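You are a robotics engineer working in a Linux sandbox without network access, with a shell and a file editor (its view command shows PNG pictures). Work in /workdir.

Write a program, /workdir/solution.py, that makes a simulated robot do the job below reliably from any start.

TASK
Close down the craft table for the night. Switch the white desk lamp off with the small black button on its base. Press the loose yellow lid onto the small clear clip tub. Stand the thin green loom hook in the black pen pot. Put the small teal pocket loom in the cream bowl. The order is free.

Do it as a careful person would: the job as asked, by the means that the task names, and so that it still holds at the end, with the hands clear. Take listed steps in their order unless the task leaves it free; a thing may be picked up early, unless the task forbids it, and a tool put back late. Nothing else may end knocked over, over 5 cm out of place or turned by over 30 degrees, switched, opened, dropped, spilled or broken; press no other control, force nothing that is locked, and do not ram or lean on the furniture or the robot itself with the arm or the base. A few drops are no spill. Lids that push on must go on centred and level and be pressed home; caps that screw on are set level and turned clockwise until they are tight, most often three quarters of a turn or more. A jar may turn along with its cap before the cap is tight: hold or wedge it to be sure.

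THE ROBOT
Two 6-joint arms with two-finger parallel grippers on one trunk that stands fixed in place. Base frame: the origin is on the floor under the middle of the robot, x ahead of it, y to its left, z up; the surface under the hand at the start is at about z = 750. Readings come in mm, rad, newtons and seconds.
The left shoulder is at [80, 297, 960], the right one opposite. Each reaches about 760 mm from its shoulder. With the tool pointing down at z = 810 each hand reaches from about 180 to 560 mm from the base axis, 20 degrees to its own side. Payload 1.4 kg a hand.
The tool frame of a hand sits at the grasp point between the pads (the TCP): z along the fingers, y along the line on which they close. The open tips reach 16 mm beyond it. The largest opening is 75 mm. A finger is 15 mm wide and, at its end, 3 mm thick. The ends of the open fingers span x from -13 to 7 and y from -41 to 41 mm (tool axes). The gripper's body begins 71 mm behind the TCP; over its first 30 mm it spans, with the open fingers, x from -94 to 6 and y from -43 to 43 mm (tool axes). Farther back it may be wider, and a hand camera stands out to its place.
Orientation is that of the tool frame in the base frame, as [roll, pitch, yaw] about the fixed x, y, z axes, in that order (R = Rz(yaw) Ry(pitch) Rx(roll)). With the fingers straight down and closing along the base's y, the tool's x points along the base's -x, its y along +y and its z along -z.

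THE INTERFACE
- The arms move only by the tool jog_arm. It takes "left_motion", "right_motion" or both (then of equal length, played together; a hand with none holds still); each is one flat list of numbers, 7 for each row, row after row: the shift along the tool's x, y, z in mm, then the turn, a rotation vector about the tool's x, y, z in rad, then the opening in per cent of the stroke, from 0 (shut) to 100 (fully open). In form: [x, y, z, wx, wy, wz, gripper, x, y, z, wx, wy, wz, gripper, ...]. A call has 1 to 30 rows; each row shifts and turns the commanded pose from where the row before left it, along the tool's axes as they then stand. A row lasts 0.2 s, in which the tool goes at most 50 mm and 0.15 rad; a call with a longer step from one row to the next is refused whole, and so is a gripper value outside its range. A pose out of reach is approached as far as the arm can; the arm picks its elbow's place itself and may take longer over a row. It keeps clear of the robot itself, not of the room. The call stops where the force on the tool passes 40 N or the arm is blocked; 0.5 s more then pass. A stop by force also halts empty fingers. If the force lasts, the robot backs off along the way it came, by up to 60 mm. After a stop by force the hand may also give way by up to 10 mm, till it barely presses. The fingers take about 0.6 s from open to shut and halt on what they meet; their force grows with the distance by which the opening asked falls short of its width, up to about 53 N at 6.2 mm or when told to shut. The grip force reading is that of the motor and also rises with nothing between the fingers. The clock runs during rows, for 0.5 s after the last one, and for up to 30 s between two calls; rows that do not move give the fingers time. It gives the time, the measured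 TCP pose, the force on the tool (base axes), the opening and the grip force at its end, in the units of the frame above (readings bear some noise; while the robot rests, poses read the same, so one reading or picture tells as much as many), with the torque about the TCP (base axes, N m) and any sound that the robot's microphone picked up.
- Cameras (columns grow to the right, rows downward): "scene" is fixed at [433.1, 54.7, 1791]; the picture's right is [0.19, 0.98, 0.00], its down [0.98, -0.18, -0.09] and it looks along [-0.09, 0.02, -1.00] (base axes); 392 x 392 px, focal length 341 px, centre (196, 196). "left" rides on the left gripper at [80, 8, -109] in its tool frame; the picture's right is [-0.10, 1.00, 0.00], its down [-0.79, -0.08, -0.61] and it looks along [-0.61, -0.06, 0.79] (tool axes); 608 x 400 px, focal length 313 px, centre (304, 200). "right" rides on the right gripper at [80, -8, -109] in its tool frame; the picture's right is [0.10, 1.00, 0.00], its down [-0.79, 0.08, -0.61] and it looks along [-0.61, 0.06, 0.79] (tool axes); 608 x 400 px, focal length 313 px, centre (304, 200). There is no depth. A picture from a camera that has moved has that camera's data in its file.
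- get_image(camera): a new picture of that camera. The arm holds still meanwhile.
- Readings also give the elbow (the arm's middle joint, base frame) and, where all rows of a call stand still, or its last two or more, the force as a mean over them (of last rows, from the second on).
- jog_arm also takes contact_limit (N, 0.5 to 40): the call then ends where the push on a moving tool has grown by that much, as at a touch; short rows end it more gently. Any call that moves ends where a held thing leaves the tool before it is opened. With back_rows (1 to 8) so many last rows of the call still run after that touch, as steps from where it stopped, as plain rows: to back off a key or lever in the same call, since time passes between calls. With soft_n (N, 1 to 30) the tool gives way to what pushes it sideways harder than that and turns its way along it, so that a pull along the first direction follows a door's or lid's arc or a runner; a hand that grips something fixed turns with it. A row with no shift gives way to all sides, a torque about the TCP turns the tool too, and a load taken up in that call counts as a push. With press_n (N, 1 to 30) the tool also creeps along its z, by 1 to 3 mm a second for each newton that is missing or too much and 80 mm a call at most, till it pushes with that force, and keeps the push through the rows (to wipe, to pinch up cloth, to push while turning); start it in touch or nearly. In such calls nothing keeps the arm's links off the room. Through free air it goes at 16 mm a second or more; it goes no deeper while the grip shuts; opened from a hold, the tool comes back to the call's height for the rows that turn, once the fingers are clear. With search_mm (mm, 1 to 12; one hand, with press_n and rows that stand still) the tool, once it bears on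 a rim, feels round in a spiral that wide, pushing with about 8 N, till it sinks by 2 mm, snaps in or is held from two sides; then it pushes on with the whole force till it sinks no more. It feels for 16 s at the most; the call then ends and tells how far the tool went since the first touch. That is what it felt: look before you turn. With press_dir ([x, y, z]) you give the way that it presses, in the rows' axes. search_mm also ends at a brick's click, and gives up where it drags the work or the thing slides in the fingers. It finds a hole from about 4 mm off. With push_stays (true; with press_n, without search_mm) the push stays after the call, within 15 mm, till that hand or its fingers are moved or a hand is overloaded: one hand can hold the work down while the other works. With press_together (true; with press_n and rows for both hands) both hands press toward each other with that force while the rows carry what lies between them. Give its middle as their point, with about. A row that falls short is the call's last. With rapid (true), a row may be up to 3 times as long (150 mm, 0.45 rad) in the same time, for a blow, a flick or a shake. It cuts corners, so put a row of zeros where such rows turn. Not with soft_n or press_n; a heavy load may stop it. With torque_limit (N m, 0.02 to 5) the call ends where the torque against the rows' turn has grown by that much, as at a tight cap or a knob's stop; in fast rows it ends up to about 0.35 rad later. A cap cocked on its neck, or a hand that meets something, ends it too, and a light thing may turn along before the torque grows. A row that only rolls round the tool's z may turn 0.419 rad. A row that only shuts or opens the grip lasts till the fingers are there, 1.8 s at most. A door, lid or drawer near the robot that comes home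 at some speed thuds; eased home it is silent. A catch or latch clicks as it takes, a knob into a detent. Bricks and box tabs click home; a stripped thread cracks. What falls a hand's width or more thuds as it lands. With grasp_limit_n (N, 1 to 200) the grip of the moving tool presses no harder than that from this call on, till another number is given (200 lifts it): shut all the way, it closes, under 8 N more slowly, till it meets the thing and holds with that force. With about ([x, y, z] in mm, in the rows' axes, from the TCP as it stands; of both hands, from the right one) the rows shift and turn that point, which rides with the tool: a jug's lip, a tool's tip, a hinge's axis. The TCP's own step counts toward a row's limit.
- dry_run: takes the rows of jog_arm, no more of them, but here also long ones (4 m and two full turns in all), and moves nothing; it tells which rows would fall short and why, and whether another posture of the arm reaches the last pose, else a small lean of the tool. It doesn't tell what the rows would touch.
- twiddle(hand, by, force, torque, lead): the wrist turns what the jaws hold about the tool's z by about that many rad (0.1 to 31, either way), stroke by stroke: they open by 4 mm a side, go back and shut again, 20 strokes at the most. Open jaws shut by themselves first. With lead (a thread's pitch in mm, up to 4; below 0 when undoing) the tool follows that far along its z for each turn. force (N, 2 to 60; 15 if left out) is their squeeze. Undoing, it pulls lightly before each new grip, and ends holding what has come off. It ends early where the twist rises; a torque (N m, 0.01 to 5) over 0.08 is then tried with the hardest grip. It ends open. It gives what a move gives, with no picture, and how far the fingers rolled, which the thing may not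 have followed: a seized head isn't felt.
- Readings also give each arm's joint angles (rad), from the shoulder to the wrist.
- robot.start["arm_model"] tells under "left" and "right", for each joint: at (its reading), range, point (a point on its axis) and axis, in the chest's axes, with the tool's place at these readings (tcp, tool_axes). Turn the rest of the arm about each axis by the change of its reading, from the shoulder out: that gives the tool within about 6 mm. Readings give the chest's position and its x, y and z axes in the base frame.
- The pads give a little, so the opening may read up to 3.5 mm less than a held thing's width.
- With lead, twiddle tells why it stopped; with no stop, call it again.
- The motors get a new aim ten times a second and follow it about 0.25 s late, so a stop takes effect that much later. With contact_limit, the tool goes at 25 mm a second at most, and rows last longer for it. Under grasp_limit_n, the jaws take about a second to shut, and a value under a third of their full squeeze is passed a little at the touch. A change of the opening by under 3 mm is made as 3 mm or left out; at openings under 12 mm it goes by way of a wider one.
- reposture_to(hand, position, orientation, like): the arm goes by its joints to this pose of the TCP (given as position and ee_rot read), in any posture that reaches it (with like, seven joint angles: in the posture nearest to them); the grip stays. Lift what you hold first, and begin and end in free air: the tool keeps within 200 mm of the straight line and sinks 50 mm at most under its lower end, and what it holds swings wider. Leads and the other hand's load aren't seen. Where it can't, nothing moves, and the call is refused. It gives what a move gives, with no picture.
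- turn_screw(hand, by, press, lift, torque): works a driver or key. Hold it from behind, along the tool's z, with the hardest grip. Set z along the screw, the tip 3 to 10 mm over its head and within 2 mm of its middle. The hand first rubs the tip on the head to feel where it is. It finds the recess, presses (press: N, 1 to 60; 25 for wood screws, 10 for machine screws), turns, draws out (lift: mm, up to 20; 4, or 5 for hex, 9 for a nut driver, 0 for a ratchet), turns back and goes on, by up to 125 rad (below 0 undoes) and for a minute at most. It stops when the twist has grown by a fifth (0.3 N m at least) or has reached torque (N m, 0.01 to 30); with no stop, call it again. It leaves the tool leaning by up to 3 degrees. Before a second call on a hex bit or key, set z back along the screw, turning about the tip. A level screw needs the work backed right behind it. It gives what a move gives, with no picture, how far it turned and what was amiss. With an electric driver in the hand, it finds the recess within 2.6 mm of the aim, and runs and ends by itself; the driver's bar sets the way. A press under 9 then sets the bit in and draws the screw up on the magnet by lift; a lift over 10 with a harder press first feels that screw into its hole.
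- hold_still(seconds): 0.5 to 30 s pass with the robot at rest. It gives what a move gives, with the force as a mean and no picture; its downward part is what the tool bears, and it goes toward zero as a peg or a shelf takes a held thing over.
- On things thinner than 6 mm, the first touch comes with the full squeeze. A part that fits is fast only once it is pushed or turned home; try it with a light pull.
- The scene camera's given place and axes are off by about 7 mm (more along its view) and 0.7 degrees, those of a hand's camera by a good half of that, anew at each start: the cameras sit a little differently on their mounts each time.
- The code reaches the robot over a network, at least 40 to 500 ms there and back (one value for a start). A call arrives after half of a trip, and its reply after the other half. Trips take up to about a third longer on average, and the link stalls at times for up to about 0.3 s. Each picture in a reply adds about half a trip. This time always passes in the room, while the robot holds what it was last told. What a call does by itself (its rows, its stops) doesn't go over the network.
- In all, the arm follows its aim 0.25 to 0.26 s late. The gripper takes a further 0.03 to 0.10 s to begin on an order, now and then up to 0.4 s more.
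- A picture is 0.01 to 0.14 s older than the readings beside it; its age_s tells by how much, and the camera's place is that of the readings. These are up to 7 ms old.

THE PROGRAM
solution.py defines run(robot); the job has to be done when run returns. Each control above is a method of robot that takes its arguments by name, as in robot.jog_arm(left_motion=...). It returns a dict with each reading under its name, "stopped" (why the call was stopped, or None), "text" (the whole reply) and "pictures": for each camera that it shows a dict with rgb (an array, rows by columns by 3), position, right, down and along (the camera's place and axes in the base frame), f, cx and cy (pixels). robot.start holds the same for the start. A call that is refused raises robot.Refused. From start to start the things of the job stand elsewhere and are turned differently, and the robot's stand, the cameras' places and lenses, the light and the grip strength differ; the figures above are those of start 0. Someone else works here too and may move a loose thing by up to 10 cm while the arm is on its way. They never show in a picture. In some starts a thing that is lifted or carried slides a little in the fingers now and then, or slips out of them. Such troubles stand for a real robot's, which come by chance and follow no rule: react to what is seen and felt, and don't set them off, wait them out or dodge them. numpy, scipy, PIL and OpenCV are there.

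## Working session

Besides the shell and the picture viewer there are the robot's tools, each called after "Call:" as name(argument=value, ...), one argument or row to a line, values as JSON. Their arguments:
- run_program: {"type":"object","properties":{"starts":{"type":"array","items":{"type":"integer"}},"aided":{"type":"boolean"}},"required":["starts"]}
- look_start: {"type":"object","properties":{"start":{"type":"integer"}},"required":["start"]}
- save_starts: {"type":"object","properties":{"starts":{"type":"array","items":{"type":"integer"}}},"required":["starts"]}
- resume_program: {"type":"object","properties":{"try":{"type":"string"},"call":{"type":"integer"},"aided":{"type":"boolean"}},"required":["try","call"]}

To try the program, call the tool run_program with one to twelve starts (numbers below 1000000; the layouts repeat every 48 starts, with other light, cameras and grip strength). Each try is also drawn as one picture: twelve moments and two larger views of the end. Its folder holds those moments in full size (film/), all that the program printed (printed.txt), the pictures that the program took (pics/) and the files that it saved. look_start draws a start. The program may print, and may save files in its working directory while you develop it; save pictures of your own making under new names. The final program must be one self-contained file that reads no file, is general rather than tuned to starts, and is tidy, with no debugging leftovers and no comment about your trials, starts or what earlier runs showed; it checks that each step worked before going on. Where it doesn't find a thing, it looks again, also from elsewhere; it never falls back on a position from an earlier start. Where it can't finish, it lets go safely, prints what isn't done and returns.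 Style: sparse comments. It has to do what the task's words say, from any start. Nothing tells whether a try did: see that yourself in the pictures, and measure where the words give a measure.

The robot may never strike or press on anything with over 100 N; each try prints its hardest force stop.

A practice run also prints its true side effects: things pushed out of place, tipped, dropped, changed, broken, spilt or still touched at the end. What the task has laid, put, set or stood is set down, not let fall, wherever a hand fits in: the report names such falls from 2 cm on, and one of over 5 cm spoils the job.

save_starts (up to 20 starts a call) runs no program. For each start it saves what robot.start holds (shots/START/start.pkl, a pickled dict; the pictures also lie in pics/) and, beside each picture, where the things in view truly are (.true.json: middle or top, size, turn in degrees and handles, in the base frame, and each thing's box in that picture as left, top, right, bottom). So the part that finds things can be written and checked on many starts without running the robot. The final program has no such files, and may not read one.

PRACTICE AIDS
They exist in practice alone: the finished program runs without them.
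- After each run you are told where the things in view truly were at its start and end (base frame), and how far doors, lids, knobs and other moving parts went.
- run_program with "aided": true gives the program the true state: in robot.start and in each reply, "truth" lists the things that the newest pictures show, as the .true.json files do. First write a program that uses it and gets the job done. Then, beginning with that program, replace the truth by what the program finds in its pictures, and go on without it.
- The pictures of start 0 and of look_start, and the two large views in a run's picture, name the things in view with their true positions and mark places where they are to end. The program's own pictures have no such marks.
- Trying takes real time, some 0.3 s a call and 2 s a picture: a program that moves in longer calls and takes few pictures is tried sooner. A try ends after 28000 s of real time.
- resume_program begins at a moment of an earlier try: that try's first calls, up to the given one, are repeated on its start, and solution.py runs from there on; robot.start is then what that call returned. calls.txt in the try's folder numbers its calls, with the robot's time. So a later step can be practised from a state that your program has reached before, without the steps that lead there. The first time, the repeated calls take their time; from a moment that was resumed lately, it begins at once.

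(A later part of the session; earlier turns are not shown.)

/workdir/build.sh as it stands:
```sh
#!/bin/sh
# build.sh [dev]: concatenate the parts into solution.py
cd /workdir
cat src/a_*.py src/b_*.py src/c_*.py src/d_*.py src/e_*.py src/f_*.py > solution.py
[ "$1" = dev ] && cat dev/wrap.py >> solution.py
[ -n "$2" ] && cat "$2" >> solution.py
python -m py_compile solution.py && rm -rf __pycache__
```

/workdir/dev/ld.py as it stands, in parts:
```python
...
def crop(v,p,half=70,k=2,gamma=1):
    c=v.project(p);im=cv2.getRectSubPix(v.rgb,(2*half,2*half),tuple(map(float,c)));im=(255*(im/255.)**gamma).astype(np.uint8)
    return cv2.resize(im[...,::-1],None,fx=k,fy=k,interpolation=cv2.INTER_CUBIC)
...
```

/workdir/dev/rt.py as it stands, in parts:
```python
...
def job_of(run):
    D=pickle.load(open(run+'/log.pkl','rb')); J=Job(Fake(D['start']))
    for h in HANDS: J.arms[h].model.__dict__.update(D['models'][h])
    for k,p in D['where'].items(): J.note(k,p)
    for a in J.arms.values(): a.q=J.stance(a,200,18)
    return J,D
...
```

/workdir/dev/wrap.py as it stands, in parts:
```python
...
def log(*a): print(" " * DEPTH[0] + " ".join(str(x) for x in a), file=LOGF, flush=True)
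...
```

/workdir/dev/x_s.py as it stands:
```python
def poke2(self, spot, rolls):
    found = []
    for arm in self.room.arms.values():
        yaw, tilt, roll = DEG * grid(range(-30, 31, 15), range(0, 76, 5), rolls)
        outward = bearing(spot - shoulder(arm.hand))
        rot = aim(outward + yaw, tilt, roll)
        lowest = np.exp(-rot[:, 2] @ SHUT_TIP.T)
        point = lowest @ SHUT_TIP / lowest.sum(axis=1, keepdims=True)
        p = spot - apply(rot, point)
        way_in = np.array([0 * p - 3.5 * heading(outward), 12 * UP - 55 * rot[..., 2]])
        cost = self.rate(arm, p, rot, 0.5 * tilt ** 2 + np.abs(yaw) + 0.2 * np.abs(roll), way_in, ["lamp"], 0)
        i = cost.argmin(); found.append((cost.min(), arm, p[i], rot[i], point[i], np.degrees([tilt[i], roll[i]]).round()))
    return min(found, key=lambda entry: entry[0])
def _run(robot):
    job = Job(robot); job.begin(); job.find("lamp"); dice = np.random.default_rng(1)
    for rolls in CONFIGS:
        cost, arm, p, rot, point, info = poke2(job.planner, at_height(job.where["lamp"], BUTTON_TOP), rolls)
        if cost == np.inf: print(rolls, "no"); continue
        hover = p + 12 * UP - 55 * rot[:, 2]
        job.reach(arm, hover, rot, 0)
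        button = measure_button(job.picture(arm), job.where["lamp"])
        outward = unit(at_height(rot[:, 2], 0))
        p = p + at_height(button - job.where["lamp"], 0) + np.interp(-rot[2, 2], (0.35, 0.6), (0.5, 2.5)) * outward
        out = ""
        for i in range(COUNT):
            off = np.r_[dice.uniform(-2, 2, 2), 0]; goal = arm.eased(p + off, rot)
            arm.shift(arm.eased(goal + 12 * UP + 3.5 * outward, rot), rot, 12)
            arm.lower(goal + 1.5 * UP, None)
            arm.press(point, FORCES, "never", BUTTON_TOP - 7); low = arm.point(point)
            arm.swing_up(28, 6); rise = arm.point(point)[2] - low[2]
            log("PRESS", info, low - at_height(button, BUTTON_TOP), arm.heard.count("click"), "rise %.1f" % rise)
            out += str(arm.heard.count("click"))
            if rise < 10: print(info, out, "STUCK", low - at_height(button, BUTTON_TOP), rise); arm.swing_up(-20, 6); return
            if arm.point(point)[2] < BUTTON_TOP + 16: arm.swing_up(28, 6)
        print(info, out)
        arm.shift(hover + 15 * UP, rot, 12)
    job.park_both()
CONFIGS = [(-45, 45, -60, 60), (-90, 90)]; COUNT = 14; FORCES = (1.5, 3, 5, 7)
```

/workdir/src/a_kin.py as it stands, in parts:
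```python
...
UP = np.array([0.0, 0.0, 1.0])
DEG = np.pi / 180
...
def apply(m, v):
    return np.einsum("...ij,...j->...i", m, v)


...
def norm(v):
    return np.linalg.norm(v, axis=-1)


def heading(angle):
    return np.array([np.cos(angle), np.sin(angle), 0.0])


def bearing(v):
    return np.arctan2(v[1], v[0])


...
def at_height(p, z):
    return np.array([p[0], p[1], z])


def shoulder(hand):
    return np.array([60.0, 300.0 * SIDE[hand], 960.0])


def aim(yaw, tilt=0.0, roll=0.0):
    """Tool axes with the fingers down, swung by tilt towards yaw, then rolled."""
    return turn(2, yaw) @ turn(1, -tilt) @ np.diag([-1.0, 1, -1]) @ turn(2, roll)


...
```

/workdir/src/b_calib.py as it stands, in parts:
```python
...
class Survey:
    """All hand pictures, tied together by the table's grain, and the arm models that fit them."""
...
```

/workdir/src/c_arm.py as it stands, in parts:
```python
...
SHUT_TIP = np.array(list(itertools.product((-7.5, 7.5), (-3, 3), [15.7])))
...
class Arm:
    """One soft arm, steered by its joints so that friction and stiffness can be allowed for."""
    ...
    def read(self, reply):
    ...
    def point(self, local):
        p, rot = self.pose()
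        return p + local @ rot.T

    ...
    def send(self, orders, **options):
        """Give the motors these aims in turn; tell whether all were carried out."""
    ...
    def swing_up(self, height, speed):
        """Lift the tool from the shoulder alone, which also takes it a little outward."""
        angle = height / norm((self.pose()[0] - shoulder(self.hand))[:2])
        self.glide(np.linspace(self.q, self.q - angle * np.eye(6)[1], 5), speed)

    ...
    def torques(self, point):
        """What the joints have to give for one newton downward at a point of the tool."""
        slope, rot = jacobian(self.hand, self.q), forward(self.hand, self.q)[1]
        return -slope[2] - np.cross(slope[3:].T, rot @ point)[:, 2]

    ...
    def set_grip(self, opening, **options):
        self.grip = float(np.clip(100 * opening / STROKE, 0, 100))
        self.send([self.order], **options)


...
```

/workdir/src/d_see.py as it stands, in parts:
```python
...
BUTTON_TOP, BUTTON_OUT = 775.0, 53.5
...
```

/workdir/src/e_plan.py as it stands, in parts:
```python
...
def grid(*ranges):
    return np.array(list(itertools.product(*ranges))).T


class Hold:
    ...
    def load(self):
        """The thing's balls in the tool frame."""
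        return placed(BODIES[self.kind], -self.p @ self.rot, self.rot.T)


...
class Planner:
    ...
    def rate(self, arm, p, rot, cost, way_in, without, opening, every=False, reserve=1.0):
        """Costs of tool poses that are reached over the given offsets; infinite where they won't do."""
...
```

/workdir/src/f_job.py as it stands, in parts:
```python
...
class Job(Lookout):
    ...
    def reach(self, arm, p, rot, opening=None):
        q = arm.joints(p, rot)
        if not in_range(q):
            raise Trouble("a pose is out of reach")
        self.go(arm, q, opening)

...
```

```bash
cd /workdir; python - <<'E'
import json,glob
f=sorted(glob.glob('shots/3/pics/*scene*.true.json'))[0]
d=json.load(open(f))
d=d if isinstance(d,list) else d.get('things',d)
for t in d:
    if 'lamp' in t['name']: print(t)
import numpy as np
out=[]
for s in range(36):
    d=json.load(open(sorted(glob.glob('shots/%d/pics/*scene*.true.json'%s))[0])); d=d if isinstance(d,list) else d.get('things',d)
    c=[t['centre'] for t in d if t['name']=='desk lamp switch']
    if c: c=c[0]; out.append((s,int(min(np.hypot(c[0]-60,c[1]-y) for y in (300,-300)))))
print(sorted(out,key=lambda x:x[1]))
E
grep -h -A1 'poke(' runs/02[6-9]*/log.txt runs/03[0157]*/log.txt | grep '=>' | sed 's/.*R(z=\[//; s/\]),//; s/\]\].*//' | awk '{print $3, ($4=="["||$4~/\[/)? $4 $5 : $4}' | sort | uniq -c; grep -B12 -m3 PRESS runs/043_start99/log.txt | cut -c1-120 | tail -28
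```

```text
{'name': 'desk lamp switch', 'centre': [720.0, 34.0, 772.0], 'handles': [[720.0, 34.0, 775.0]], 'moves': 'slides', 'axis': [0.0, 0.0, -1.0], 'now': -0.0, 'shut_open': [0.0, 2.0]}
[(18, 598), (9, 632), (16, 632), (15, 647), (0, 670), (24, 670), (1, 680), (5, 680), (10, 680), (11, 680), (20, 680), (22, 680), (23, 680), (26, 680), (28, 680), (30, 680), (32, 680), (34, 680), (7, 686), (6, 694), (12, 694), (13, 694), (14, 694), (3, 711), (4, 713), (17, 713), (31, 713), (27, 719), (2, 729), (21, 729), (25, 729), (29, 729), (8, 733), (19, 764)]
      4 -0.34 [0.
      1 -0.42 [-0.-2.97
      5 -0.42 [-0.2.97
      6 -0.5 [-0.-2.97
      9 -0.57 [7.5
     11 -0.64 [0.
      6 -0.64 [7.5
      3 -0.71 [7.5
--
 mv#54 l t130 [713.4  37.6 795.4] F [ 3.9 -1.6 -0.3] o0.0 g46 lag [  2   4  -2 -29   8  -4]
 mv#55 l t131 [712.7  40.2 790.8] F [-5.2  1.6  1.9] o0.0 g45 lag [ -3  12  -2 -36   8  -6]
 mv#56 l t132 [714.8  39.1 792.2] F [-0.2  0.2  0.3] o0.0 g45 lag [ -1   8  -5 -47   0  -8]
 mv#57 l t134 [713.   38.2 790. ] F [ 4.5 -0.9 -0.2] o0.0 g45 lag [ -1  11   1 -33   2  -9]
 => 0.19 4.5s
press(left, [ 7.5  -2.87 15.7 ], [1.50, 3, 5, 7], never, 768.00) #57
 mv#58 l t135 [710.9  38.9 786.1] F [-2.1  1.7  2.8] o0.0 g46 lag [-2 26 -6  4 -2 -4] >> None ['heard: click']
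 mv#59 l t136 [710.6  39.2 784.5] F [-6.6  3.3  5.7] o0.0 g45 lag [-1 39  0 33 -1  2]
 mv#60 l t137 [710.8  39.9 783.6] F [-11.7   5.3   8.7] o0.0 g45 lag [ 0 54 18 61 -4  7]
 mv#61 l t139 [715.5  38.2 791.9] F [ 4.5 -3.1 -0.9] o0.0 g46 lag [0 0 0 0 0 0] >> stopped in row 2 (left hand): the arm
 => False 5.7s
mv#62 l t141 [715.7  37.7 807.7] F [ 4.6 -1.4 -2.5] o0.0 g46 lag [  0 -21  -2 -38   2  -2]
PRESS [65. 45.] [1.5 0.3 3.6] 1 rise 15.8
--
lower(left, [714.24  37.11 789.78], None) #63
 mv#64 l t144 [716.1  36.4 798.3] F [ 5.  -2.2 -3. ] o0.0 g45 lag [  5 -21   4 -25  14  -5]
 mv#65 l t145 [714.6  37.1 795.6] F [ 7.  -2.2 -2.6] o0.0 g45 lag [  6 -20   5 -29  16  -4]
 mv#66 l t146 [712.9  37.6 790.1] F [-12.3   6.1   3.7] o0.0 g45 lag [  5  10   4 -39  11  -2]
 => 0.32 3.6s
press(left, [ 7.5  -2.87 15.7 ], [1.50, 3, 5, 7], never, 768.00) #66
 mv#67 l t147 [710.8  38.3 786.2] F [ 0.1 -0.1  3.1] o0.0 g45 lag [ 5 26 -4 -3 10  0] >> None ['heard: click']
 mv#68 l t148 [710.5  38.1 785.1] F [-7.7  4.8  6.6] o0.0 g44 lag [ 4 39  1 28  6  6]
 mv#69 l t149 [710.2  38.5 783.8] F [-10.7   5.6   8.1] o0.0 g46 lag [ 5 56 16 55  5 14]
 mv#70 l t151 [715.2  37.6 791.4] F [ 4.  -2.3 -1.8] o0.0 g45 lag [0 0 0 0 0 0] >> stopped in row 2 (left hand): the arm
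 => False 6.0s
mv#71 l t153 [716.   37.1 805.7] F [ 5.2 -3.1 -3.5] o0.0 g44 lag [  0 -29  11 -44   0  -4]
PRESS [65. 45.] [ 1.  -0.1  2.9] 1 rise 14.2
```

```bash
cd /workdir; cat dev/rt.py | head -20; cat > dev/x_p.py <<'E'
def _run(robot):
    D = pickle.load(open("/workdir/runs/037_start99/log.pkl", "rb"))
    S = Survey(D["start"]); S.models["left"].__dict__.update(D["models"]["left"])
    arm = Arm(robot, "left", S.models["left"]); JOB.append(type("J", (), dict(survey=S, where={})))
    arm.grip = 0; arm.sense = np.array([0, 1, 0, 0, 0, 0.]); point = np.array([0, -2.97, 15.7])
    def snap(tag):
        r = robot.get_image(camera="left"); sw = [t for t in r["truth"] if t["name"] == "desk lamp switch"][0]
        print(tag, arm.point(point), "now", sw["now"], sw["centre"], arm.reply["left_force"], arm.heard.count("click"))
    snap("start")
    give, rest = arm.torques(point) / arm.STIFFNESS, arm.order
    for f in 0.3, 0.7, 1.2, 2, 3, 4.5, 6, 0:
        arm.send([rest + f * give]); snap(f)
    arm.swing_up(28, 6); snap("up")
E
./build.sh dev dev/x_p.py
```

```text
exec(open('dev/ld.py').read())
class Fake:
    def __init__(s,st): s.start=st
def job_of(run):
    D=pickle.load(open(run+'/log.pkl','rb')); J=Job(Fake(D['start']))
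    for h in HANDS: J.arms[h].model.__dict__.update(D['models'][h])
    for k,p in D['where'].items(): J.note(k,p)
    for a in J.arms.values(): a.q=J.stance(a,200,18)
    return J,D
if __name__=='__main__':
  rng=np.random.default_rng(1); res=[]
  for run in sys.argv[1:]:
    J,D=job_of('runs/'+run); arm=J.arms['left']
    Q=[v['q'] for v in D['views'][16:] if v['hand']=='left' and not len(v['load'])]+[arm.q]
    Q=[q for q in Q if J.room.clearance(arm,q[None])[0]>2]
    for a,b in itertools.combinations(Q,2):
        arm.q=a; t=time.time()
        try:
            r=J.room.route(arm,b); P=forward('left',np.concatenate([np.linspace(x,y,10) for x,y in zip(r,r[1:])]))[0]
            res.append((len(r),time.time()-t,norm(np.diff(P,axis=0)).sum()-norm(P[0]-P[-1])))
```

Call:
resume_program(
  try="037_start99",
  call=49,
  aided=true,
)

```text
start 99: the program ran to its end; ended at 143 s after 19 calls; force stops 0; side effects: desk lamp switch is still touched; picture: runs/044_start99/film.png
truly, at the start (base frame, mm): desk lamp switch middle [720.0, 33.0, 772.0], slid to -0.0 (shut 0.0, open 2.0); clip tub middle [330.0, 194.0, 765.0], turned 122.0 degrees; spare loom hook middle [206.0, 19.0, 753.0], turned 91.0 degrees; pen pot top [326.0, 14.0, 754.0], turned -135.0 degrees; pocket loom middle [458.0, 22.0, 761.0], turned -9.0 degrees; sorting bowl top [249.0, -147.0, 757.0], turned -148.0 degrees; pencil middle [335.0, -17.0, 839.0], turned 106.0 degrees; pen middle [305.0, -5.0, 825.0], turned 47.0 degrees; pen middle [298.0, 20.0, 825.0], turned -15.0 degrees; pencil middle [317.0, 45.0, 839.0], turned -73.0 degrees; pen middle [353.0, 6.0, 825.0], turned 161.0 degrees; marker pen middle [339.0, 24.0, 821.0], turned -28.0 degrees; pen pot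 middle [326.0, 14.0, 799.0], turned -135.0 degrees; sorting bowl middle [249.0, -147.0, 769.0], turned -148.0 degrees; lid middle [540.0, 100.0, 755.0], turned -90.0 degrees
truly, at the end (base frame, mm): desk lamp switch middle [719.0, 34.0, 772.0], slid to -0.0 (shut 0.0, open 2.0); clip tub middle [330.0, 194.0, 765.0], turned 122.0 degrees; spare loom hook middle [206.0, 19.0, 753.0], turned 91.0 degrees; pocket loom middle [458.0, 22.0, 761.0], turned -9.0 degrees; sorting bowl top [249.0, -147.0, 757.0], turned -148.0 degrees; desk lamp middle [714.0, 120.0, 978.0], turned -144.0 degrees; desk lamp cord middle [916.0, 40.0, 794.0]; desk lamp plug middle [988.0, 100.0, 880.0], turned -90.0 degrees; sorting bowl middle [249.0, -147.0, 769.0], turned -148.0 degrees; pen middle [353.0, 6.0, 825.0], turned 161.0 degrees; marker pen middle [339.0, 24.0, 821.0], turned -28.0 degrees; peg loom middle [660.0, -333.0, 761.0], turned 81.0 degrees; flame loom bracelet middle [727.0, -334.0, 756.0]; pencil middle [335.0, -17.0, 839.0], turned 106.0 degrees; pen pot middle [326.0, 14.0, 799.0], turned -135.0 degrees; loom hook middle [538.0, -492.0, 753.0], turned 48.0 degrees
truly, parts that move: desk lamp switch slides from 0 (shut) to 2 (open) mm: -0 at the start, -0 to 2 on the way, -0 at the end
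start [728.4  35.2 777.4] now -0.0 [720.0, 33.0, 772.0] [-3.0, 1.8, 1.8] 0
0.3 [727.5  35.5 774.4] now -0.0 [720.0, 33.0, 772.0] [-7.9, 3.7, 4.5] 0
0.7 [727.2  36.4 773.6] now -0.0 [720.0, 33.0, 772.0] [6.5, -2.7, -1.1] 0
1.2 [727.1  36.1 772.4] now 0.5 [720.0, 33.0, 771.0] [-7.7, 3.2, 3.9] 0
2 [726.7  35.9 771.7] now 1.1 [720.0, 33.0, 771.0] [1.6, -0.4, 1.0] 1
3 [725.1  34.6 770.2] now 1.9 [720.0, 33.0, 770.0] [4.2, -1.5, 2.9] 1
4.5 [725.1  35.8 768.9] now 2.0 [720.0, 33.0, 770.0] [-8.0, 3.6, 5.6] 1
6 [724.9  36.  768.1] now 2.0 [720.0, 33.0, 770.0] [-6.6, 3.0, 8.2] 1
0 [726.9  35.3 772.6] now 0.3 [719.0, 34.0, 772.0] [0.8, 0.6, 0.1] 1
up [726.7  35.4 772.9] now -0.0 [719.0, 34.0, 772.0] [6.3, -3.1, -5.7] 1
```

```bash
cd /workdir; python - <<'E'
from PIL import Image
import glob, numpy as np
f=sorted(glob.glob('runs/044_start99/pics/*left.png'))[-10:]
W=Image.new('RGB',(1250,800))
for i,n in enumerate(f):
    a=np.array(Image.open(n).crop((272,150,322,230)).resize((250,400),Image.BICUBIC)).astype(float)
    a=255*np.clip(a/(a.max()*0.9),0,1)**0.55
    W.paste(Image.fromarray(a.astype(np.uint8)),(250*(i%5),400*(i//5)))
W.save('dev/m.png')
E
```

```text
(no output)
```

View /workdir/dev/m.png

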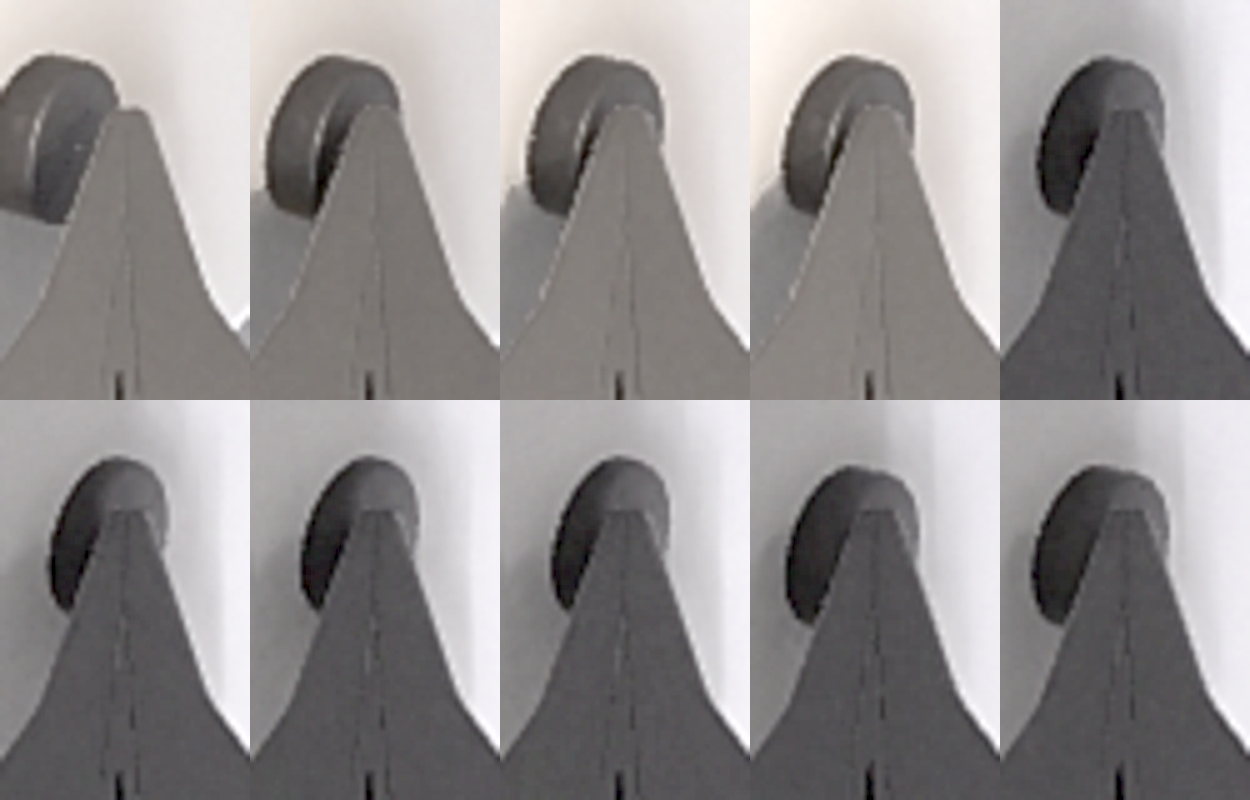

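```bash
cd /workdir; python - <<'E'
s=open('dev/x_s.py').read()
s=s.replace("def poke2(self, spot, rolls):","def poke2(self, spot, rolls, opening):\n    TIP = SHUT_TIP + np.sign(SHUT_TIP) * [0, opening / 2, 0]")
s=s.replace("lowest = np.exp(-rot[:, 2] @ SHUT_TIP.T)","lowest = np.exp(-rot[:, 2] @ TIP.T)").replace("point = lowest @ SHUT_TIP /","point = lowest @ TIP /")
s=s.replace('["lamp"], 0)','["lamp"], opening)').replace("for rolls in CONFIGS","for rolls, opening in CONFIGS").replace("BUTTON_TOP), rolls)","BUTTON_TOP), rolls, opening)").replace("job.reach(arm, hover, rot, 0)","job.reach(arm, hover, rot, opening); arm.set_grip(opening); info = [*info, opening]")
s=s[:s.index("CONFIGS = [(")]+"CONFIGS = [((-90, 90), 14), ((-90, 90), 0)]; COUNT = 16; FORCES = (1.2, 2, 3, 4.5, 5.5)\n"
open('dev/x_s.py','w').write(s)
E
./build.sh dev dev/x_s.py
```

```text
(no output)
```

Call:
run_program(
  starts=[99,31,27],
  aided=true,
)

```text
start 99: the program ran to its end; ended at 359 s after 232 calls; force stops 1, the hardest at 40 N; side effects: desk lamp switch is still touched; picture: runs/045_start99/film.png
truly, at the start (base frame, mm): desk lamp switch middle [720.0, 33.0, 772.0], slid to -0.0 (shut 0.0, open 2.0); clip tub middle [330.0, 194.0, 765.0], turned 122.0 degrees; spare loom hook middle [206.0, 19.0, 753.0], turned 91.0 degrees; pen pot top [326.0, 14.0, 754.0], turned -135.0 degrees; pocket loom middle [458.0, 22.0, 761.0], turned -9.0 degrees; sorting bowl top [249.0, -147.0, 757.0], turned -148.0 degrees; pencil middle [335.0, -17.0, 839.0], turned 106.0 degrees; pen middle [305.0, -5.0, 825.0], turned 47.0 degrees; pen middle [298.0, 20.0, 825.0], turned -15.0 degrees; pencil middle [317.0, 45.0, 839.0], turned -73.0 degrees; pen middle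 [353.0, 6.0, 825.0], turned 161.0 degrees; marker pen middle [339.0, 24.0, 821.0], turned -28.0 degrees; pen pot middle [326.0, 14.0, 799.0], turned -135.0 degrees; sorting bowl middle [249.0, -147.0, 769.0], turned -148.0 degrees; lid middle [540.0, 100.0, 755.0], turned -90.0 degrees
truly, at the end (base frame, mm): desk lamp switch middle [719.0, 34.0, 772.0], slid to -0.0 (shut 0.0, open 2.0); clip tub middle [330.0, 194.0, 765.0], turned 122.0 degrees; spare loom hook middle [206.0, 19.0, 753.0], turned 91.0 degrees; pocket loom middle [458.0, 22.0, 761.0], turned -9.0 degrees; sorting bowl top [249.0, -147.0, 757.0], turned -148.0 degrees; desk lamp middle [714.0, 120.0, 978.0], turned -144.0 degrees; desk lamp cord middle [915.0, 40.0, 795.0]; desk lamp plug middle [988.0, 100.0, 880.0], turned -90.0 degrees; sorting bowl middle [249.0, -147.0, 769.0], turned -148.0 degrees; pen middle [353.0, 6.0, 825.0], turned 161.0 degrees; marker pen middle [339.0, 24.0, 821.0], turned -28.0 degrees; peg loom middle [660.0, -333.0, 761.0], turned 81.0 degrees; flame loom bracelet middle [727.0, -334.0, 756.0]; pencil middle [335.0, -17.0, 839.0], turned 106.0 degrees; pen pot middle [326.0, 14.0, 799.0], turned -135.0 degrees; rainbow loom bracelet middle [750.0, -351.0, 753.0]
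truly, parts that move: desk lamp switch slides from 0 (shut) to 2 (open) mm: -0 at the start, -0 to 2 on the way, -0 at the end
[np.float64(60.0), np.float64(90.0), 14] 0001100101000101
[np.float64(60.0), np.float64(90.0), 0] 1 STUCK [ 1.5  1.6 -1.3] 1.52204263877843

start 31: the program ran to its end; ended at 337 s after 232 calls; force stops 0; side effects: desk lamp switch is still touched; picture: runs/045_start31/film.png
truly, at the start (base frame, mm): desk lamp switch middle [768.0, 392.0, 772.0], slid to -0.0 (shut 0.0, open 2.0); clip tub middle [382.0, 325.0, 765.0], turned 39.0 degrees; spare loom hook middle [401.0, 94.0, 753.0], turned 78.0 degrees; pen pot top [479.0, -21.0, 754.0], turned -142.0 degrees; pocket loom middle [623.0, 155.0, 761.0], turned 101.0 degrees; sorting bowl top [610.0, -134.0, 757.0], turned -49.0 degrees; pen middle [452.0, -11.0, 825.0], turned -22.0 degrees; pen middle [457.0, -38.0, 825.0], turned 40.0 degrees; pencil middle [474.0, 10.0, 839.0], turned -80.0 degrees; pencil middle [484.0, -53.0, 839.0], turned 99.0 degrees; marker pen middle [494.0, -12.0, 821.0], turned -35.0 degrees; pen middle [505.0, -32.0, 825.0], turned 154.0 degrees; pen pot middle [479.0, -21.0, 799.0], turned -142.0 degrees; box lid middle [360.0, 757.0, 957.0], turned -37.0 degrees; gift box middle [360.0, 757.0, 908.0], turned -37.0 degrees; top right chest drawer middle [333.0, 809.0, 735.0], slid to 0.0 (shut 0.0, open 343.0)
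truly, at the end (base frame, mm): desk lamp switch middle [767.0, 391.0, 772.0], slid to 0.0 (shut 0.0, open 2.0); spare loom hook middle [401.0, 94.0, 753.0], turned 78.0 degrees; pen pot top [479.0, -21.0, 754.0], turned -142.0 degrees; pocket loom middle [623.0, 155.0, 761.0], turned 101.0 degrees; sorting bowl top [610.0, -134.0, 757.0], turned -49.0 degrees; desk lamp middle [703.0, 448.0, 978.0], turned -99.0 degrees; lid middle [594.0, 311.0, 755.0], turned -45.0 degrees; desk lamp cord middle [902.0, 535.0, 794.0]; peg loom middle [985.0, 91.0, 761.0], turned 126.0 degrees; flame loom bracelet middle [1033.0, 137.0, 756.0]; rainbow loom bracelet middle [1061.0, 142.0, 753.0]; thick loom bracelet middle [1077.0, 153.0, 763.0]; band drawer middle [574.0, 51.0, 651.0], slid to 0.0 (shut 0.0, open 280.0); pencil middle [484.0, -53.0, 839.0], turned 99.0 degrees; pen middle [457.0, -38.0, 825.0], turned 40.0 degrees; pen middle [452.0, -11.0, 825.0], turned -22.0 degrees
truly, parts that move: desk lamp switch slides from 0 (shut) to 2 (open) mm: -0 at the start, -0 to 2 on the way, 0 at the end; top right chest drawer slides from 0 (shut) to 343 (open) mm: 0 at the start, 0 to 0 on the way, 0 at the end; band drawer slides from 0 (shut) to 280 (open) mm: 0 at the start, 0 to 0 on the way, 0 at the end
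[np.float64(65.0), np.float64(90.0), 14] 0000000000100010
[np.float64(60.0), np.float64(90.0), 0] 1 STUCK [ 1.1  1.4 -2.1] 2.218085692294949

start 27: the program ran to its end; ended at 428 s after 290 calls; force stops 0; side effects: desk lamp switch is still touched; picture: runs/045_start27/film.png
truly, at the start (base frame, mm): desk lamp switch middle [770.0, 184.0, 772.0], slid to -0.0 (shut 0.0, open 2.0); clip tub middle [488.0, 369.0, 765.0], turned -146.0 degrees; spare loom hook middle [286.0, 207.0, 753.0], turned -76.0 degrees; pen pot top [276.0, 3.0, 754.0], turned -160.0 degrees; pocket loom middle [396.0, 26.0, 761.0], turned 138.0 degrees; sorting bowl top [377.0, -137.0, 757.0], turned 112.0 degrees; pencil middle [271.0, -29.0, 839.0], turned 81.0 degrees; pen middle [249.0, -6.0, 825.0], turned 22.0 degrees; pen middle [297.0, -16.0, 825.0], turned 136.0 degrees; pencil middle [281.0, 35.0, 839.0], turned -97.0 degrees; pen middle [253.0, 20.0, 825.0], turned -40.0 degrees; marker pen middle [292.0, 7.0, 821.0], turned -53.0 degrees; pen pot middle [276.0, 3.0, 799.0], turned -160.0 degrees; sorting bowl middle [377.0, -137.0, 769.0], turned 112.0 degrees; lid middle [590.0, 250.0, 755.0], turned -90.0 degrees
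truly, at the end (base frame, mm): desk lamp switch middle [769.0, 184.0, 771.0], slid to 0.5 (shut 0.0, open 2.0); clip tub middle [488.0, 369.0, 765.0], turned -146.0 degrees; pen pot top [276.0, 3.0, 754.0], turned -160.0 degrees; pocket loom middle [396.0, 26.0, 761.0], turned 138.0 degrees; sorting bowl top [377.0, -137.0, 757.0], turned 112.0 degrees; desk lamp middle [764.0, 270.0, 978.0], turned -143.0 degrees; lid middle [590.0, 250.0, 755.0], turned -90.0 degrees; desk lamp cord middle [967.0, 191.0, 794.0]; desk lamp plug middle [1038.0, 250.0, 880.0], turned -90.0 degrees; kitchen scale middle [350.0, -550.0, 759.0], turned -90.0 degrees; kitchen scale tare button middle [264.0, -605.0, 769.0], slid to -0.0 (shut 0.0, open 2.0); sorting bowl middle [377.0, -137.0, 769.0], turned 112.0 degrees; pencil middle [271.0, -29.0, 839.0], turned 81.0 degrees; peg loom middle [710.0, -183.0, 761.0], turned 81.0 degrees; flame loom bracelet middle [778.0, -184.0, 756.0]; pen middle [297.0, -16.0, 825.0], turned 136.0 degrees
truly, parts that move: desk lamp switch slides from 0 (shut) to 2 (open) mm: -0 at the start, -0 to 2 on the way, 0.5 at the end; band drawer slides from 0 (shut) to 280 (open) mm: 0 at the start, 0 to 0 on the way, 0 at the end; kitchen scale tare button slides from 0 (shut) to 2 (open) mm: -0 at the start, -0 to -0 on the way, -0 at the end
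[np.float64(65.0), np.float64(-90.0), 14] 0000010000100000
[np.float64(65.0), np.float64(-90.0), 0] 12211 STUCK [-0.4  1.6 -5. ] 2.9437090766180063
```

```bash
cd /workdir; for s in 99 31 27; do echo $s; grep PRESS runs/045_start$s/log.txt | sed 's/.*\] \[/[/' | tr -s ' ' | paste -sd'|' | sed 's/rise//g' ; done; grep -B13 -m2 PRESS runs/045_start31/log.txt | cut -c1-120 | tail -28
```

```text
99
[-0.1 2.2 7.5] 0  27.7|[-6.6 4.2 -0. ] 0  24.8|[-3.3 -1.2 6.9] 0  30.6|[-1.2 1.3 3.4] 1  25.2|[-0.2 -1.9 7.2] 1  29.6|[-3. 4.4 2.9] 0  23.5|[-3.3 1.8 5.5] 0  22.2|[-1.7 0.4 4.6] 1  30.0|[-4.3 1.8 8.7] 0  28.6|[-8.4 0.6 -2.1] 1  24.8|[ 2.2 -1.1 7. ] 0  30.0|[-3.4 3.6 4.4] 0  24.0|[-2.2 2.6 2. ] 0  20.6|[-2.9 1.7 2.3] 1  24.3|[-4.3 2.6 4.7] 0  25.7|[-6.3 3.1 -1.2] 1  31.6|[ 1.5 1.6 -1.3] 1  1.5
31
[-2.4 1.7 6.5] 0  27.6|[-5.2 0.1 2.5] 0  25.4|[-1.3 -1.7 5.8] 0  35.0|[-4.6 -0.6 4.8] 0  24.0|[-1. -3.7 6.3] 0  33.3|[ 0.7 -0.7 7.3] 0  31.3|[-4.8 1.1 1.5] 0  23.2|[-5.5 -0.6 3.3] 0  32.0|[-4.5 -0.6 3.8] 0  27.9|[-6. -1.4 3. ] 0  26.8|[-3.3 -2.3 3.1] 1  25.8|[-4.5 2. 3.2] 0  26.1|[-0.8 0.6 4.4] 0  26.1|[-2.3 -1.4 3.7] 0  27.1|[-6.9 2.2 -0.8] 1  31.4|[-3.2 -1.9 2.6] 0  27.1|[ 1.1 1.4 -2.1] 1  2.2
27
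[-4.9 2. 1.4] 0  19.0|[-4.6 1.1 2.3] 0  25.9|[-1.4 -0.6 7.6] 0  30.0|[-3.3 1.8 1.3] 0  22.6|[-4.3 -0.3 3. ] 0  23.5|[1.2 1.3 6. ] 1  28.7|[-5.6 1.4 3.7] 0  21.1|[-4.4 2.4 0.2] 0  28.5|[-3.9 -0.8 6.3] 0  20.8|[-6.2 -3.7 2. ] 0  33.6|[-5.3 -0.5 -3.1] 1  26.2|[-5.2 2.8 -2.8] 0  22.1|[-1.8 0.7 3. ] 0  22.4|[-7.8 -0.5 -0.5] 0  22.1|[-1.9 1.5 5.5] 0  27.4|[-2.9 -0.9 5.7] 0  28.7|[-0. 3.4 -2.1] 1  27.6|[2.1 3. 0. ] 2  19.3|[0.4 0.1 0.2] 2  16.8|[ 0.4 -3.1 -2.3] 1  29.2|[-0.4 1.6 -5. ] 1  2.9
mv#51 l t120 [767.6 391.8 815.3] F [-8.9 -1.3  2.9] o14.5 g0 lag [ -4  22 -25  16  -5   4]
lower(left, [765.16 390.58 806.2 ], None) #51
 mv#52 l t121 [767.1 391.3 814.7] F [ 2.6  0.8 -1.4] o14.5 g0 lag [ 2  6 -5  8  7  6]
 mv#53 l t122 [766.5 390.4 814.1] F [12.1  1.2 -4.6] o14.5 g0 lag [ 1  4 -7 11  7  5]
 mv#54 l t124 [764.5 391.9 810.6] F [-8.  -0.8  3.9] o14.5 g0 lag [  1  18 -12  14   2   4]
 mv#55 l t125 [763.9 391.4 804.8] F [-7.4 -0.8  2.7] o14.5 g0 lag [  2  17 -11  -1  -4   2]
 => -1.40 3.9s
press(left, [  0.  -10.   15.7], [1.20, 2, 3, 4.50, 5.50], never, 768.00) #55
 mv#56 l t126 [759.9 389.6 793.5] F [ 5.2  1.3 -1. ] o14.5 g0 lag [  1  21 -13   9   0   5]
 mv#57 l t127 [762.2 390.5 797.6] F [ 1.2  0.1 -0.1] o14.5 g0 lag [  2   8 -15   1   0   0]
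 => False 1.6s
mv#58 l t129 [769.  389.8 824.7] F [ 5.7 -0.1 -2.5] o14.5 g0 lag [  2 -20  -4   1   1   1]
PRESS [np.float64(65.0), np.float64(90.0), 14] [-2.4  1.7  6.5] 0 rise 27.6
--
 mv#60 l t131 [763.6 391.5 814.3] F [ 7.8  0.1 -2.9] o14.5 g0 lag [  2 -12 -12  11   9   4]
 mv#61 l t132 [763.7 391.4 813.4] F [-8.2  0.   3.3] o14.5 g0 lag [ 3 19 -7  6  4  2]
 mv#62 l t133 [763.6 390.  811.3] F [-4.5  0.1  2.6] o14.5 g0 lag [ 3 18 -7  7  2  3]
 mv#63 l t134 [762.9 390.2 809. ] F [-6.4 -0.5  2.1] o14.5 g0 lag [  0  19 -11   3   0   2]
 mv#64 l t135 [764.6 390.6 809.6] F [-12.8  -1.2   4.6] o14.5 g0 lag [-3 14 -7 -7 -3  1]
 mv#65 l t136 [763.8 392.  809.3] F [ 5.6 -0.7  0.5] o14.5 g0 lag [ 0 18 -2  7  1  2]
 mv#66 l t138 [763.3 389.8 804.5] F [-1.5  0.4  0.8] o14.5 g0 lag [ 3 12  2  8 -2  2]
 => -1.69 6.5s
press(left, [  0.  -10.   15.7], [1.20, 2, 3, 4.50, 5.50], never, 768.00) #66
 mv#67 l t139 [758.8 389.6 792.1] F [ 6.6  0.4 -1.1] o14.5 g0 lag [ 5 15  6  8  2  7]
 mv#68 l t140 [759.7 388.8 793.7] F [ 0.5  0.3 -0.3] o14.5 g0 lag [  2   3   2 -12   1   1]
 => False 2.3s
mv#69 l t141 [764.1 387.4 818.8] F [15.1  1.2 -4.5] o14.5 g0 lag [  1 -16  -6   4  -1   1]
PRESS [np.float64(65.0), np.float64(90.0), 14] [-5.2  0.1  2.5] 0 rise 25.4
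```

```bash
cd /workdir; sed -i 's/job.where\["lamp"\], opening)/job.where["lamp"], 0)/; s/info = \[\*info, opening\]/info = [*map(int, info), opening]/; s/^CONFIGS = .*/CONFIGS = [((-90, 90), 14)]; COUNT = 24; FORCES = (1.2, 2, 3, 4.5, 5.5)/' dev/x_s.py; grep -n 'opening' dev/x_s.py | cut -c1-150; ./build.sh dev dev/x_s.py
```

```text
1:def poke2(self, spot, rolls, opening):
2:    TIP = SHUT_TIP + np.sign(SHUT_TIP) * [0, opening / 2, 0]
12:        cost = self.rate(arm, p, rot, 0.5 * tilt ** 2 + np.abs(yaw) + 0.2 * np.abs(roll), way_in, ["lamp"], opening)
17:    for rolls, opening in CONFIGS:
18:        cost, arm, p, rot, point, info = poke2(job.planner, at_height(job.where["lamp"], BUTTON_TOP), rolls, opening)
21:        job.reach(arm, hover, rot, opening); arm.set_grip(opening); info = [*map(int, info), opening]
```

Call:
run_program(
  starts=[99,31,27],
  aided=true,
)

```text
start 99: the program ran to its end; ended at 125 s after 53 calls; force stops 0; side effects: desk lamp switch is still touched; picture: runs/046_start99/film.png
truly, at the start (base frame, mm): desk lamp switch middle [720.0, 33.0, 772.0], slid to -0.0 (shut 0.0, open 2.0); clip tub middle [330.0, 194.0, 765.0], turned 122.0 degrees; spare loom hook middle [206.0, 19.0, 753.0], turned 91.0 degrees; pen pot top [326.0, 14.0, 754.0], turned -135.0 degrees; pocket loom middle [458.0, 22.0, 761.0], turned -9.0 degrees; sorting bowl top [249.0, -147.0, 757.0], turned -148.0 degrees; pencil middle [335.0, -17.0, 839.0], turned 106.0 degrees; pen middle [305.0, -5.0, 825.0], turned 47.0 degrees; pen middle [298.0, 20.0, 825.0], turned -15.0 degrees; pencil middle [317.0, 45.0, 839.0], turned -73.0 degrees; pen middle [353.0, 6.0, 825.0], turned 161.0 degrees; marker pen middle [339.0,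 24.0, 821.0], turned -28.0 degrees; pen pot middle [326.0, 14.0, 799.0], turned -135.0 degrees; sorting bowl middle [249.0, -147.0, 769.0], turned -148.0 degrees; lid middle [540.0, 100.0, 755.0], turned -90.0 degrees
truly, at the end (base frame, mm): desk lamp switch middle [719.0, 34.0, 772.0], slid to -0.0 (shut 0.0, open 2.0); clip tub middle [330.0, 194.0, 765.0], turned 122.0 degrees; spare loom hook middle [206.0, 19.0, 753.0], turned 91.0 degrees; pocket loom middle [458.0, 22.0, 761.0], turned -9.0 degrees; sorting bowl top [249.0, -147.0, 757.0], turned -148.0 degrees; desk lamp middle [714.0, 120.0, 978.0], turned -144.0 degrees; desk lamp cord middle [915.0, 40.0, 795.0]; desk lamp plug middle [988.0, 100.0, 880.0], turned -90.0 degrees; sorting bowl middle [249.0, -147.0, 769.0], turned -148.0 degrees; pen middle [353.0, 6.0, 825.0], turned 161.0 degrees; marker pen middle [339.0, 24.0, 821.0], turned -28.0 degrees; peg loom middle [660.0, -333.0, 761.0], turned 81.0 degrees; flame loom bracelet middle [727.0, -334.0, 756.0]; pencil middle [335.0, -17.0, 839.0], turned 106.0 degrees; pen pot middle [326.0, 14.0, 799.0], turned -135.0 degrees; loom hook middle [538.0, -492.0, 753.0], turned 48.0 degrees
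truly, parts that move: desk lamp switch slides from 0 (shut) to 2 (open) mm: -0 at the start, -0 to 2 on the way, -0 at the end
[60, 90, 14] 1 STUCK [-0.3  2.7 -0.6] 2.0069480794028323

start 31: the program ran to its end; ended at 124 s after 63 calls; force stops 0; side effects: desk lamp switch is still touched; picture: runs/046_start31/film.png
truly, at the start (base frame, mm): desk lamp switch middle [768.0, 392.0, 772.0], slid to -0.0 (shut 0.0, open 2.0); clip tub middle [382.0, 325.0, 765.0], turned 39.0 degrees; spare loom hook middle [401.0, 94.0, 753.0], turned 78.0 degrees; pen pot top [479.0, -21.0, 754.0], turned -142.0 degrees; pocket loom middle [623.0, 155.0, 761.0], turned 101.0 degrees; sorting bowl top [610.0, -134.0, 757.0], turned -49.0 degrees; pen middle [452.0, -11.0, 825.0], turned -22.0 degrees; pen middle [457.0, -38.0, 825.0], turned 40.0 degrees; pencil middle [474.0, 10.0, 839.0], turned -80.0 degrees; pencil middle [484.0, -53.0, 839.0], turned 99.0 degrees; marker pen middle [494.0, -12.0, 821.0], turned -35.0 degrees; pen middle [505.0, -32.0, 825.0], turned 154.0 degrees; pen pot middle [479.0, -21.0, 799.0], turned -142.0 degrees; box lid middle [360.0, 757.0, 957.0], turned -37.0 degrees; gift box middle [360.0, 757.0, 908.0], turned -37.0 degrees; top right chest drawer middle [333.0, 809.0, 735.0], slid to 0.0 (shut 0.0, open 343.0)
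truly, at the end (base frame, mm): desk lamp switch middle [767.0, 392.0, 772.0], slid to 0.1 (shut 0.0, open 2.0); spare loom hook middle [401.0, 94.0, 753.0], turned 78.0 degrees; pen pot top [479.0, -21.0, 754.0], turned -142.0 degrees; pocket loom middle [623.0, 155.0, 761.0], turned 101.0 degrees; sorting bowl top [610.0, -134.0, 757.0], turned -49.0 degrees; desk lamp middle [703.0, 448.0, 978.0], turned -99.0 degrees; lid middle [594.0, 311.0, 755.0], turned -45.0 degrees; desk lamp cord middle [902.0, 536.0, 794.0]; peg loom middle [985.0, 91.0, 761.0], turned 126.0 degrees; flame loom bracelet middle [1033.0, 137.0, 756.0]; rainbow loom bracelet middle [1061.0, 142.0, 753.0]; thick loom bracelet middle [1077.0, 153.0, 763.0]; band drawer middle [574.0, 51.0, 651.0], slid to 0.0 (shut 0.0, open 280.0); pencil middle [484.0, -53.0, 839.0], turned 99.0 degrees; pen middle [457.0, -38.0, 825.0], turned 40.0 degrees; pen middle [452.0, -11.0, 825.0], turned -22.0 degrees
truly, parts that move: desk lamp switch slides from 0 (shut) to 2 (open) mm: -0 at the start, -0 to 2 on the way, 0.1 at the end; top right chest drawer slides from 0 (shut) to 343 (open) mm: 0 at the start, 0 to 0 on the way, 0 at the end; band drawer slides from 0 (shut) to 280 (open) mm: 0 at the start, 0 to 0 on the way, 0 at the end
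[65, 90, 14] 1 STUCK [ 0.6  2.1 -2.6] 2.8676392314663417

start 27: the program ran to its end; ended at 286 s after 183 calls; force stops 0; side effects: desk lamp switch is still touched; picture: runs/046_start27/film.png
truly, at the start (base frame, mm): desk lamp switch middle [770.0, 184.0, 772.0], slid to -0.0 (shut 0.0, open 2.0); clip tub middle [488.0, 369.0, 765.0], turned -146.0 degrees; spare loom hook middle [286.0, 207.0, 753.0], turned -76.0 degrees; pen pot top [276.0, 3.0, 754.0], turned -160.0 degrees; pocket loom middle [396.0, 26.0, 761.0], turned 138.0 degrees; sorting bowl top [377.0, -137.0, 757.0], turned 112.0 degrees; pencil middle [271.0, -29.0, 839.0], turned 81.0 degrees; pen middle [249.0, -6.0, 825.0], turned 22.0 degrees; pen middle [297.0, -16.0, 825.0], turned 136.0 degrees; pencil middle [281.0, 35.0, 839.0], turned -97.0 degrees; pen middle [253.0, 20.0, 825.0], turned -40.0 degrees; marker pen middle [292.0, 7.0, 821.0], turned -53.0 degrees; pen pot middle [276.0, 3.0, 799.0], turned -160.0 degrees; sorting bowl middle [377.0, -137.0, 769.0], turned 112.0 degrees; lid middle [590.0, 250.0, 755.0], turned -90.0 degrees
truly, at the end (base frame, mm): desk lamp switch middle [769.0, 184.0, 772.0], slid to -0.0 (shut 0.0, open 2.0); clip tub middle [488.0, 369.0, 765.0], turned -146.0 degrees; pen pot top [276.0, 3.0, 754.0], turned -160.0 degrees; pocket loom middle [396.0, 26.0, 761.0], turned 138.0 degrees; sorting bowl top [377.0, -137.0, 757.0], turned 112.0 degrees; desk lamp middle [764.0, 269.0, 978.0], turned -143.0 degrees; desk lamp cord middle [967.0, 191.0, 794.0]; desk lamp plug middle [1038.0, 250.0, 880.0], turned -90.0 degrees; kitchen scale middle [350.0, -550.0, 759.0], turned -90.0 degrees; kitchen scale tare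 button middle [264.0, -605.0, 769.0], slid to -0.0 (shut 0.0, open 2.0); sorting bowl middle [377.0, -137.0, 769.0], turned 112.0 degrees; pencil middle [271.0, -29.0, 839.0], turned 81.0 degrees; peg loom middle [710.0, -183.0, 761.0], turned 81.0 degrees; flame loom bracelet middle [778.0, -184.0, 756.0]; pen middle [297.0, -16.0, 825.0], turned 136.0 degrees; pen middle [249.0, -6.0, 825.0], turned 22.0 degrees
truly, parts that move: desk lamp switch slides from 0 (shut) to 2 (open) mm: -0 at the start, -0 to 2 on the way, -0 at the end; band drawer slides from 0 (shut) to 280 (open) mm: 0 at the start, 0 to 0 on the way, 0 at the end; kitchen scale tare button slides from 0 (shut) to 2 (open) mm: -0 at the start, -0 to -0 on the way, -0 at the end
[65, -90, 14] 22111121111 STUCK [ 0.7 -0.7 -3.3] 3.4004028710062357
```

```bash
cd /workdir; export OPENBLAS_NUM_THREADS=1; cat > /tmp/feas.py <<'E'
__name__='x'
exec(open('dev/rt.py').read())
for run in sys.argv[1:]:
    J,D=job_of('runs/'+run); P=J.planner; spot=at_height(J.where['lamp'],BUTTON_TOP)
    arm=min(J.arms.values(),key=lambda a:norm(spot-shoulder(a.hand))); out=[]
    for r in (-110,-100,-90,-75,-60,-45,-30,0,30,45,60,75,90,100,110):
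        yaw,tilt,roll=DEG*grid(range(-30,31,5),np.arange(0,81,2.5),(r,))
        outward=bearing(spot-shoulder(arm.hand)); rot=aim(outward+yaw,tilt,roll)
        lowest=np.exp(-rot[:,2]@SHUT_TIP.T); point=lowest@SHUT_TIP/lowest.sum(axis=1,keepdims=True)
        p=spot-apply(rot,point); way_in=np.array([0*p-3.5*heading(outward),12*UP-55*rot[...,2]])
        c=P.rate(arm,p,rot,0.5*tilt**2+np.abs(yaw),way_in,['lamp'],0,True)
        ok=c<np.inf; i=c.argmin()
        if ok.any(): out.append('%d:%.0f-%.0f(%.0f,y%.0f,c%.1f)'%(r,tilt[ok].min()/DEG,tilt[ok].max()/DEG,tilt[i]/DEG,yaw[i]/DEG,c[i]))
    print(run,arm.hand,'%.0f'%norm((spot-shoulder(arm.hand))[:2]),*out)
E
python /tmp/feas.py 037_start97 037_start102 037_start99 037_start100 035_start219 037_start104 035_start355 2>&1 | tail -20
```

```text
037_start97 left 687 -110:38-65(58,y-5,c0.9) -100:38-70(55,y0,c0.6) -90:38-75(58,y0,c0.6) -75:40-80(50,y10,c0.7) -60:42-75(58,y5,c0.7) -45:45-68(58,y5,c0.6) -30:48-63(55,y5,c0.6) 0:50-60(52,y0,c0.7) 30:48-63(55,y0,c0.5) 45:45-68(55,y0,c0.5) 60:42-75(52,y0,c0.5) 75:40-80(50,y0,c0.5) 90:38-75(48,y0,c0.5) 100:38-70(45,y0,c0.5) 110:38-65(48,y10,c0.7)
037_start102 left 692 -110:45-65(60,y-5,c1.0) -100:38-70(58,y0,c0.7) -90:40-75(50,y10,c0.7) -75:42-80(65,y0,c0.7) -60:45-75(63,y5,c0.7) -45:48-68(55,y10,c0.7) -30:50-63(60,y5,c0.7) 0:50-60(52,y0,c0.9) 30:50-63(58,y0,c0.5) 45:48-68(55,y0,c0.5) 60:45-75(55,y0,c0.5) 75:40-80(52,y0,c0.5) 90:40-75(50,y0,c0.5) 100:38-70(48,y0,c0.5) 110:38-65(48,y5,c0.7)
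037_start99 left 719 -110:50-65(60,y0,c1.1) -100:45-70(60,y0,c0.7) -90:45-75(60,y5,c0.8) -75:48-80(68,y0,c0.8) -60:50-75(60,y10,c0.8) -45:55-68(65,y5,c0.8) -30:55-63(60,y10,c1.0) 0:60-60(60,y20,c3.5) 30:55-63(60,y0,c0.9) 45:55-68(65,y0,c0.7) 60:50-75(63,y0,c0.6) 75:48-80(60,y0,c0.6) 90:45-75(58,y0,c0.6) 100:45-70(55,y0,c0.6) 110:45-65(60,y10,c1.0)
037_start100 left 702 -110:63-65(63,y5,c1.8) -100:55-70(68,y0,c1.0) -90:45-75(70,y0,c0.9) -75:48-80(75,y0,c1.0) -60:48-75(55,y25,c1.0) -45:50-68(55,y25,c1.0) -30:52-63(60,y20,c0.9) 0:52-58(55,y15,c1.5) 30:52-63(60,y5,c0.7) 45:50-68(58,y5,c0.6) 60:48-75(55,y0,c0.5) 75:45-80(52,y0,c0.5) 90:42-75(50,y0,c0.5) 100:40-70(48,y0,c0.5) 110:40-65(48,y5,c0.6)
035_start219 left 734 -110:48-65(60,y0,c1.0) -100:48-70(63,y0,c0.7) -90:50-75(63,y0,c0.7) -75:52-80(65,y0,c0.8) -60:55-75(68,y0,c0.8) -45:58-68(65,y0,c0.9) -30:60-63(63,y0,c1.4) 0:60-60(60,y5,c3.3) 30:60-63(63,y-15,c1.6) 45:58-68(65,y-10,c0.9) 60:55-75(68,y0,c0.8) 75:52-80(65,y0,c0.8) 90:50-75(63,y0,c0.7) 100:48-70(63,y0,c0.7) 110:48-65(60,y0,c1.2)
037_start104 right 730 -110:48-65(60,y0,c0.9) -100:48-70(63,y0,c0.7) -90:50-75(63,y0,c0.7) -75:52-80(68,y0,c0.8) -60:55-75(68,y0,c0.8) -45:58-68(65,y0,c0.9) -30:60-63(63,y0,c1.4) 0:60-60(60,y0,c3.1) 30:60-63(63,y0,c1.4) 45:58-68(63,y0,c1.0) 60:55-75(68,y0,c0.8) 75:52-80(68,y0,c0.8) 90:50-75(63,y0,c0.8) 100:48-70(63,y0,c0.9) 110:50-65(60,y0,c1.4)
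035_start355 right 769 -100:68-70(68,y10,c2.8) -90:68-75(72,y10,c2.0) -75:68-80(75,y15,c1.9) -60:72-75(72,y10,c2.4) 60:72-72(72,y-5,c4.3) 75:68-80(75,y-15,c1.9) 90:68-75(72,y-10,c2.0) 100:68-70(68,y-10,c2.6) 110:65-65(65,y-10,c4.1)
```

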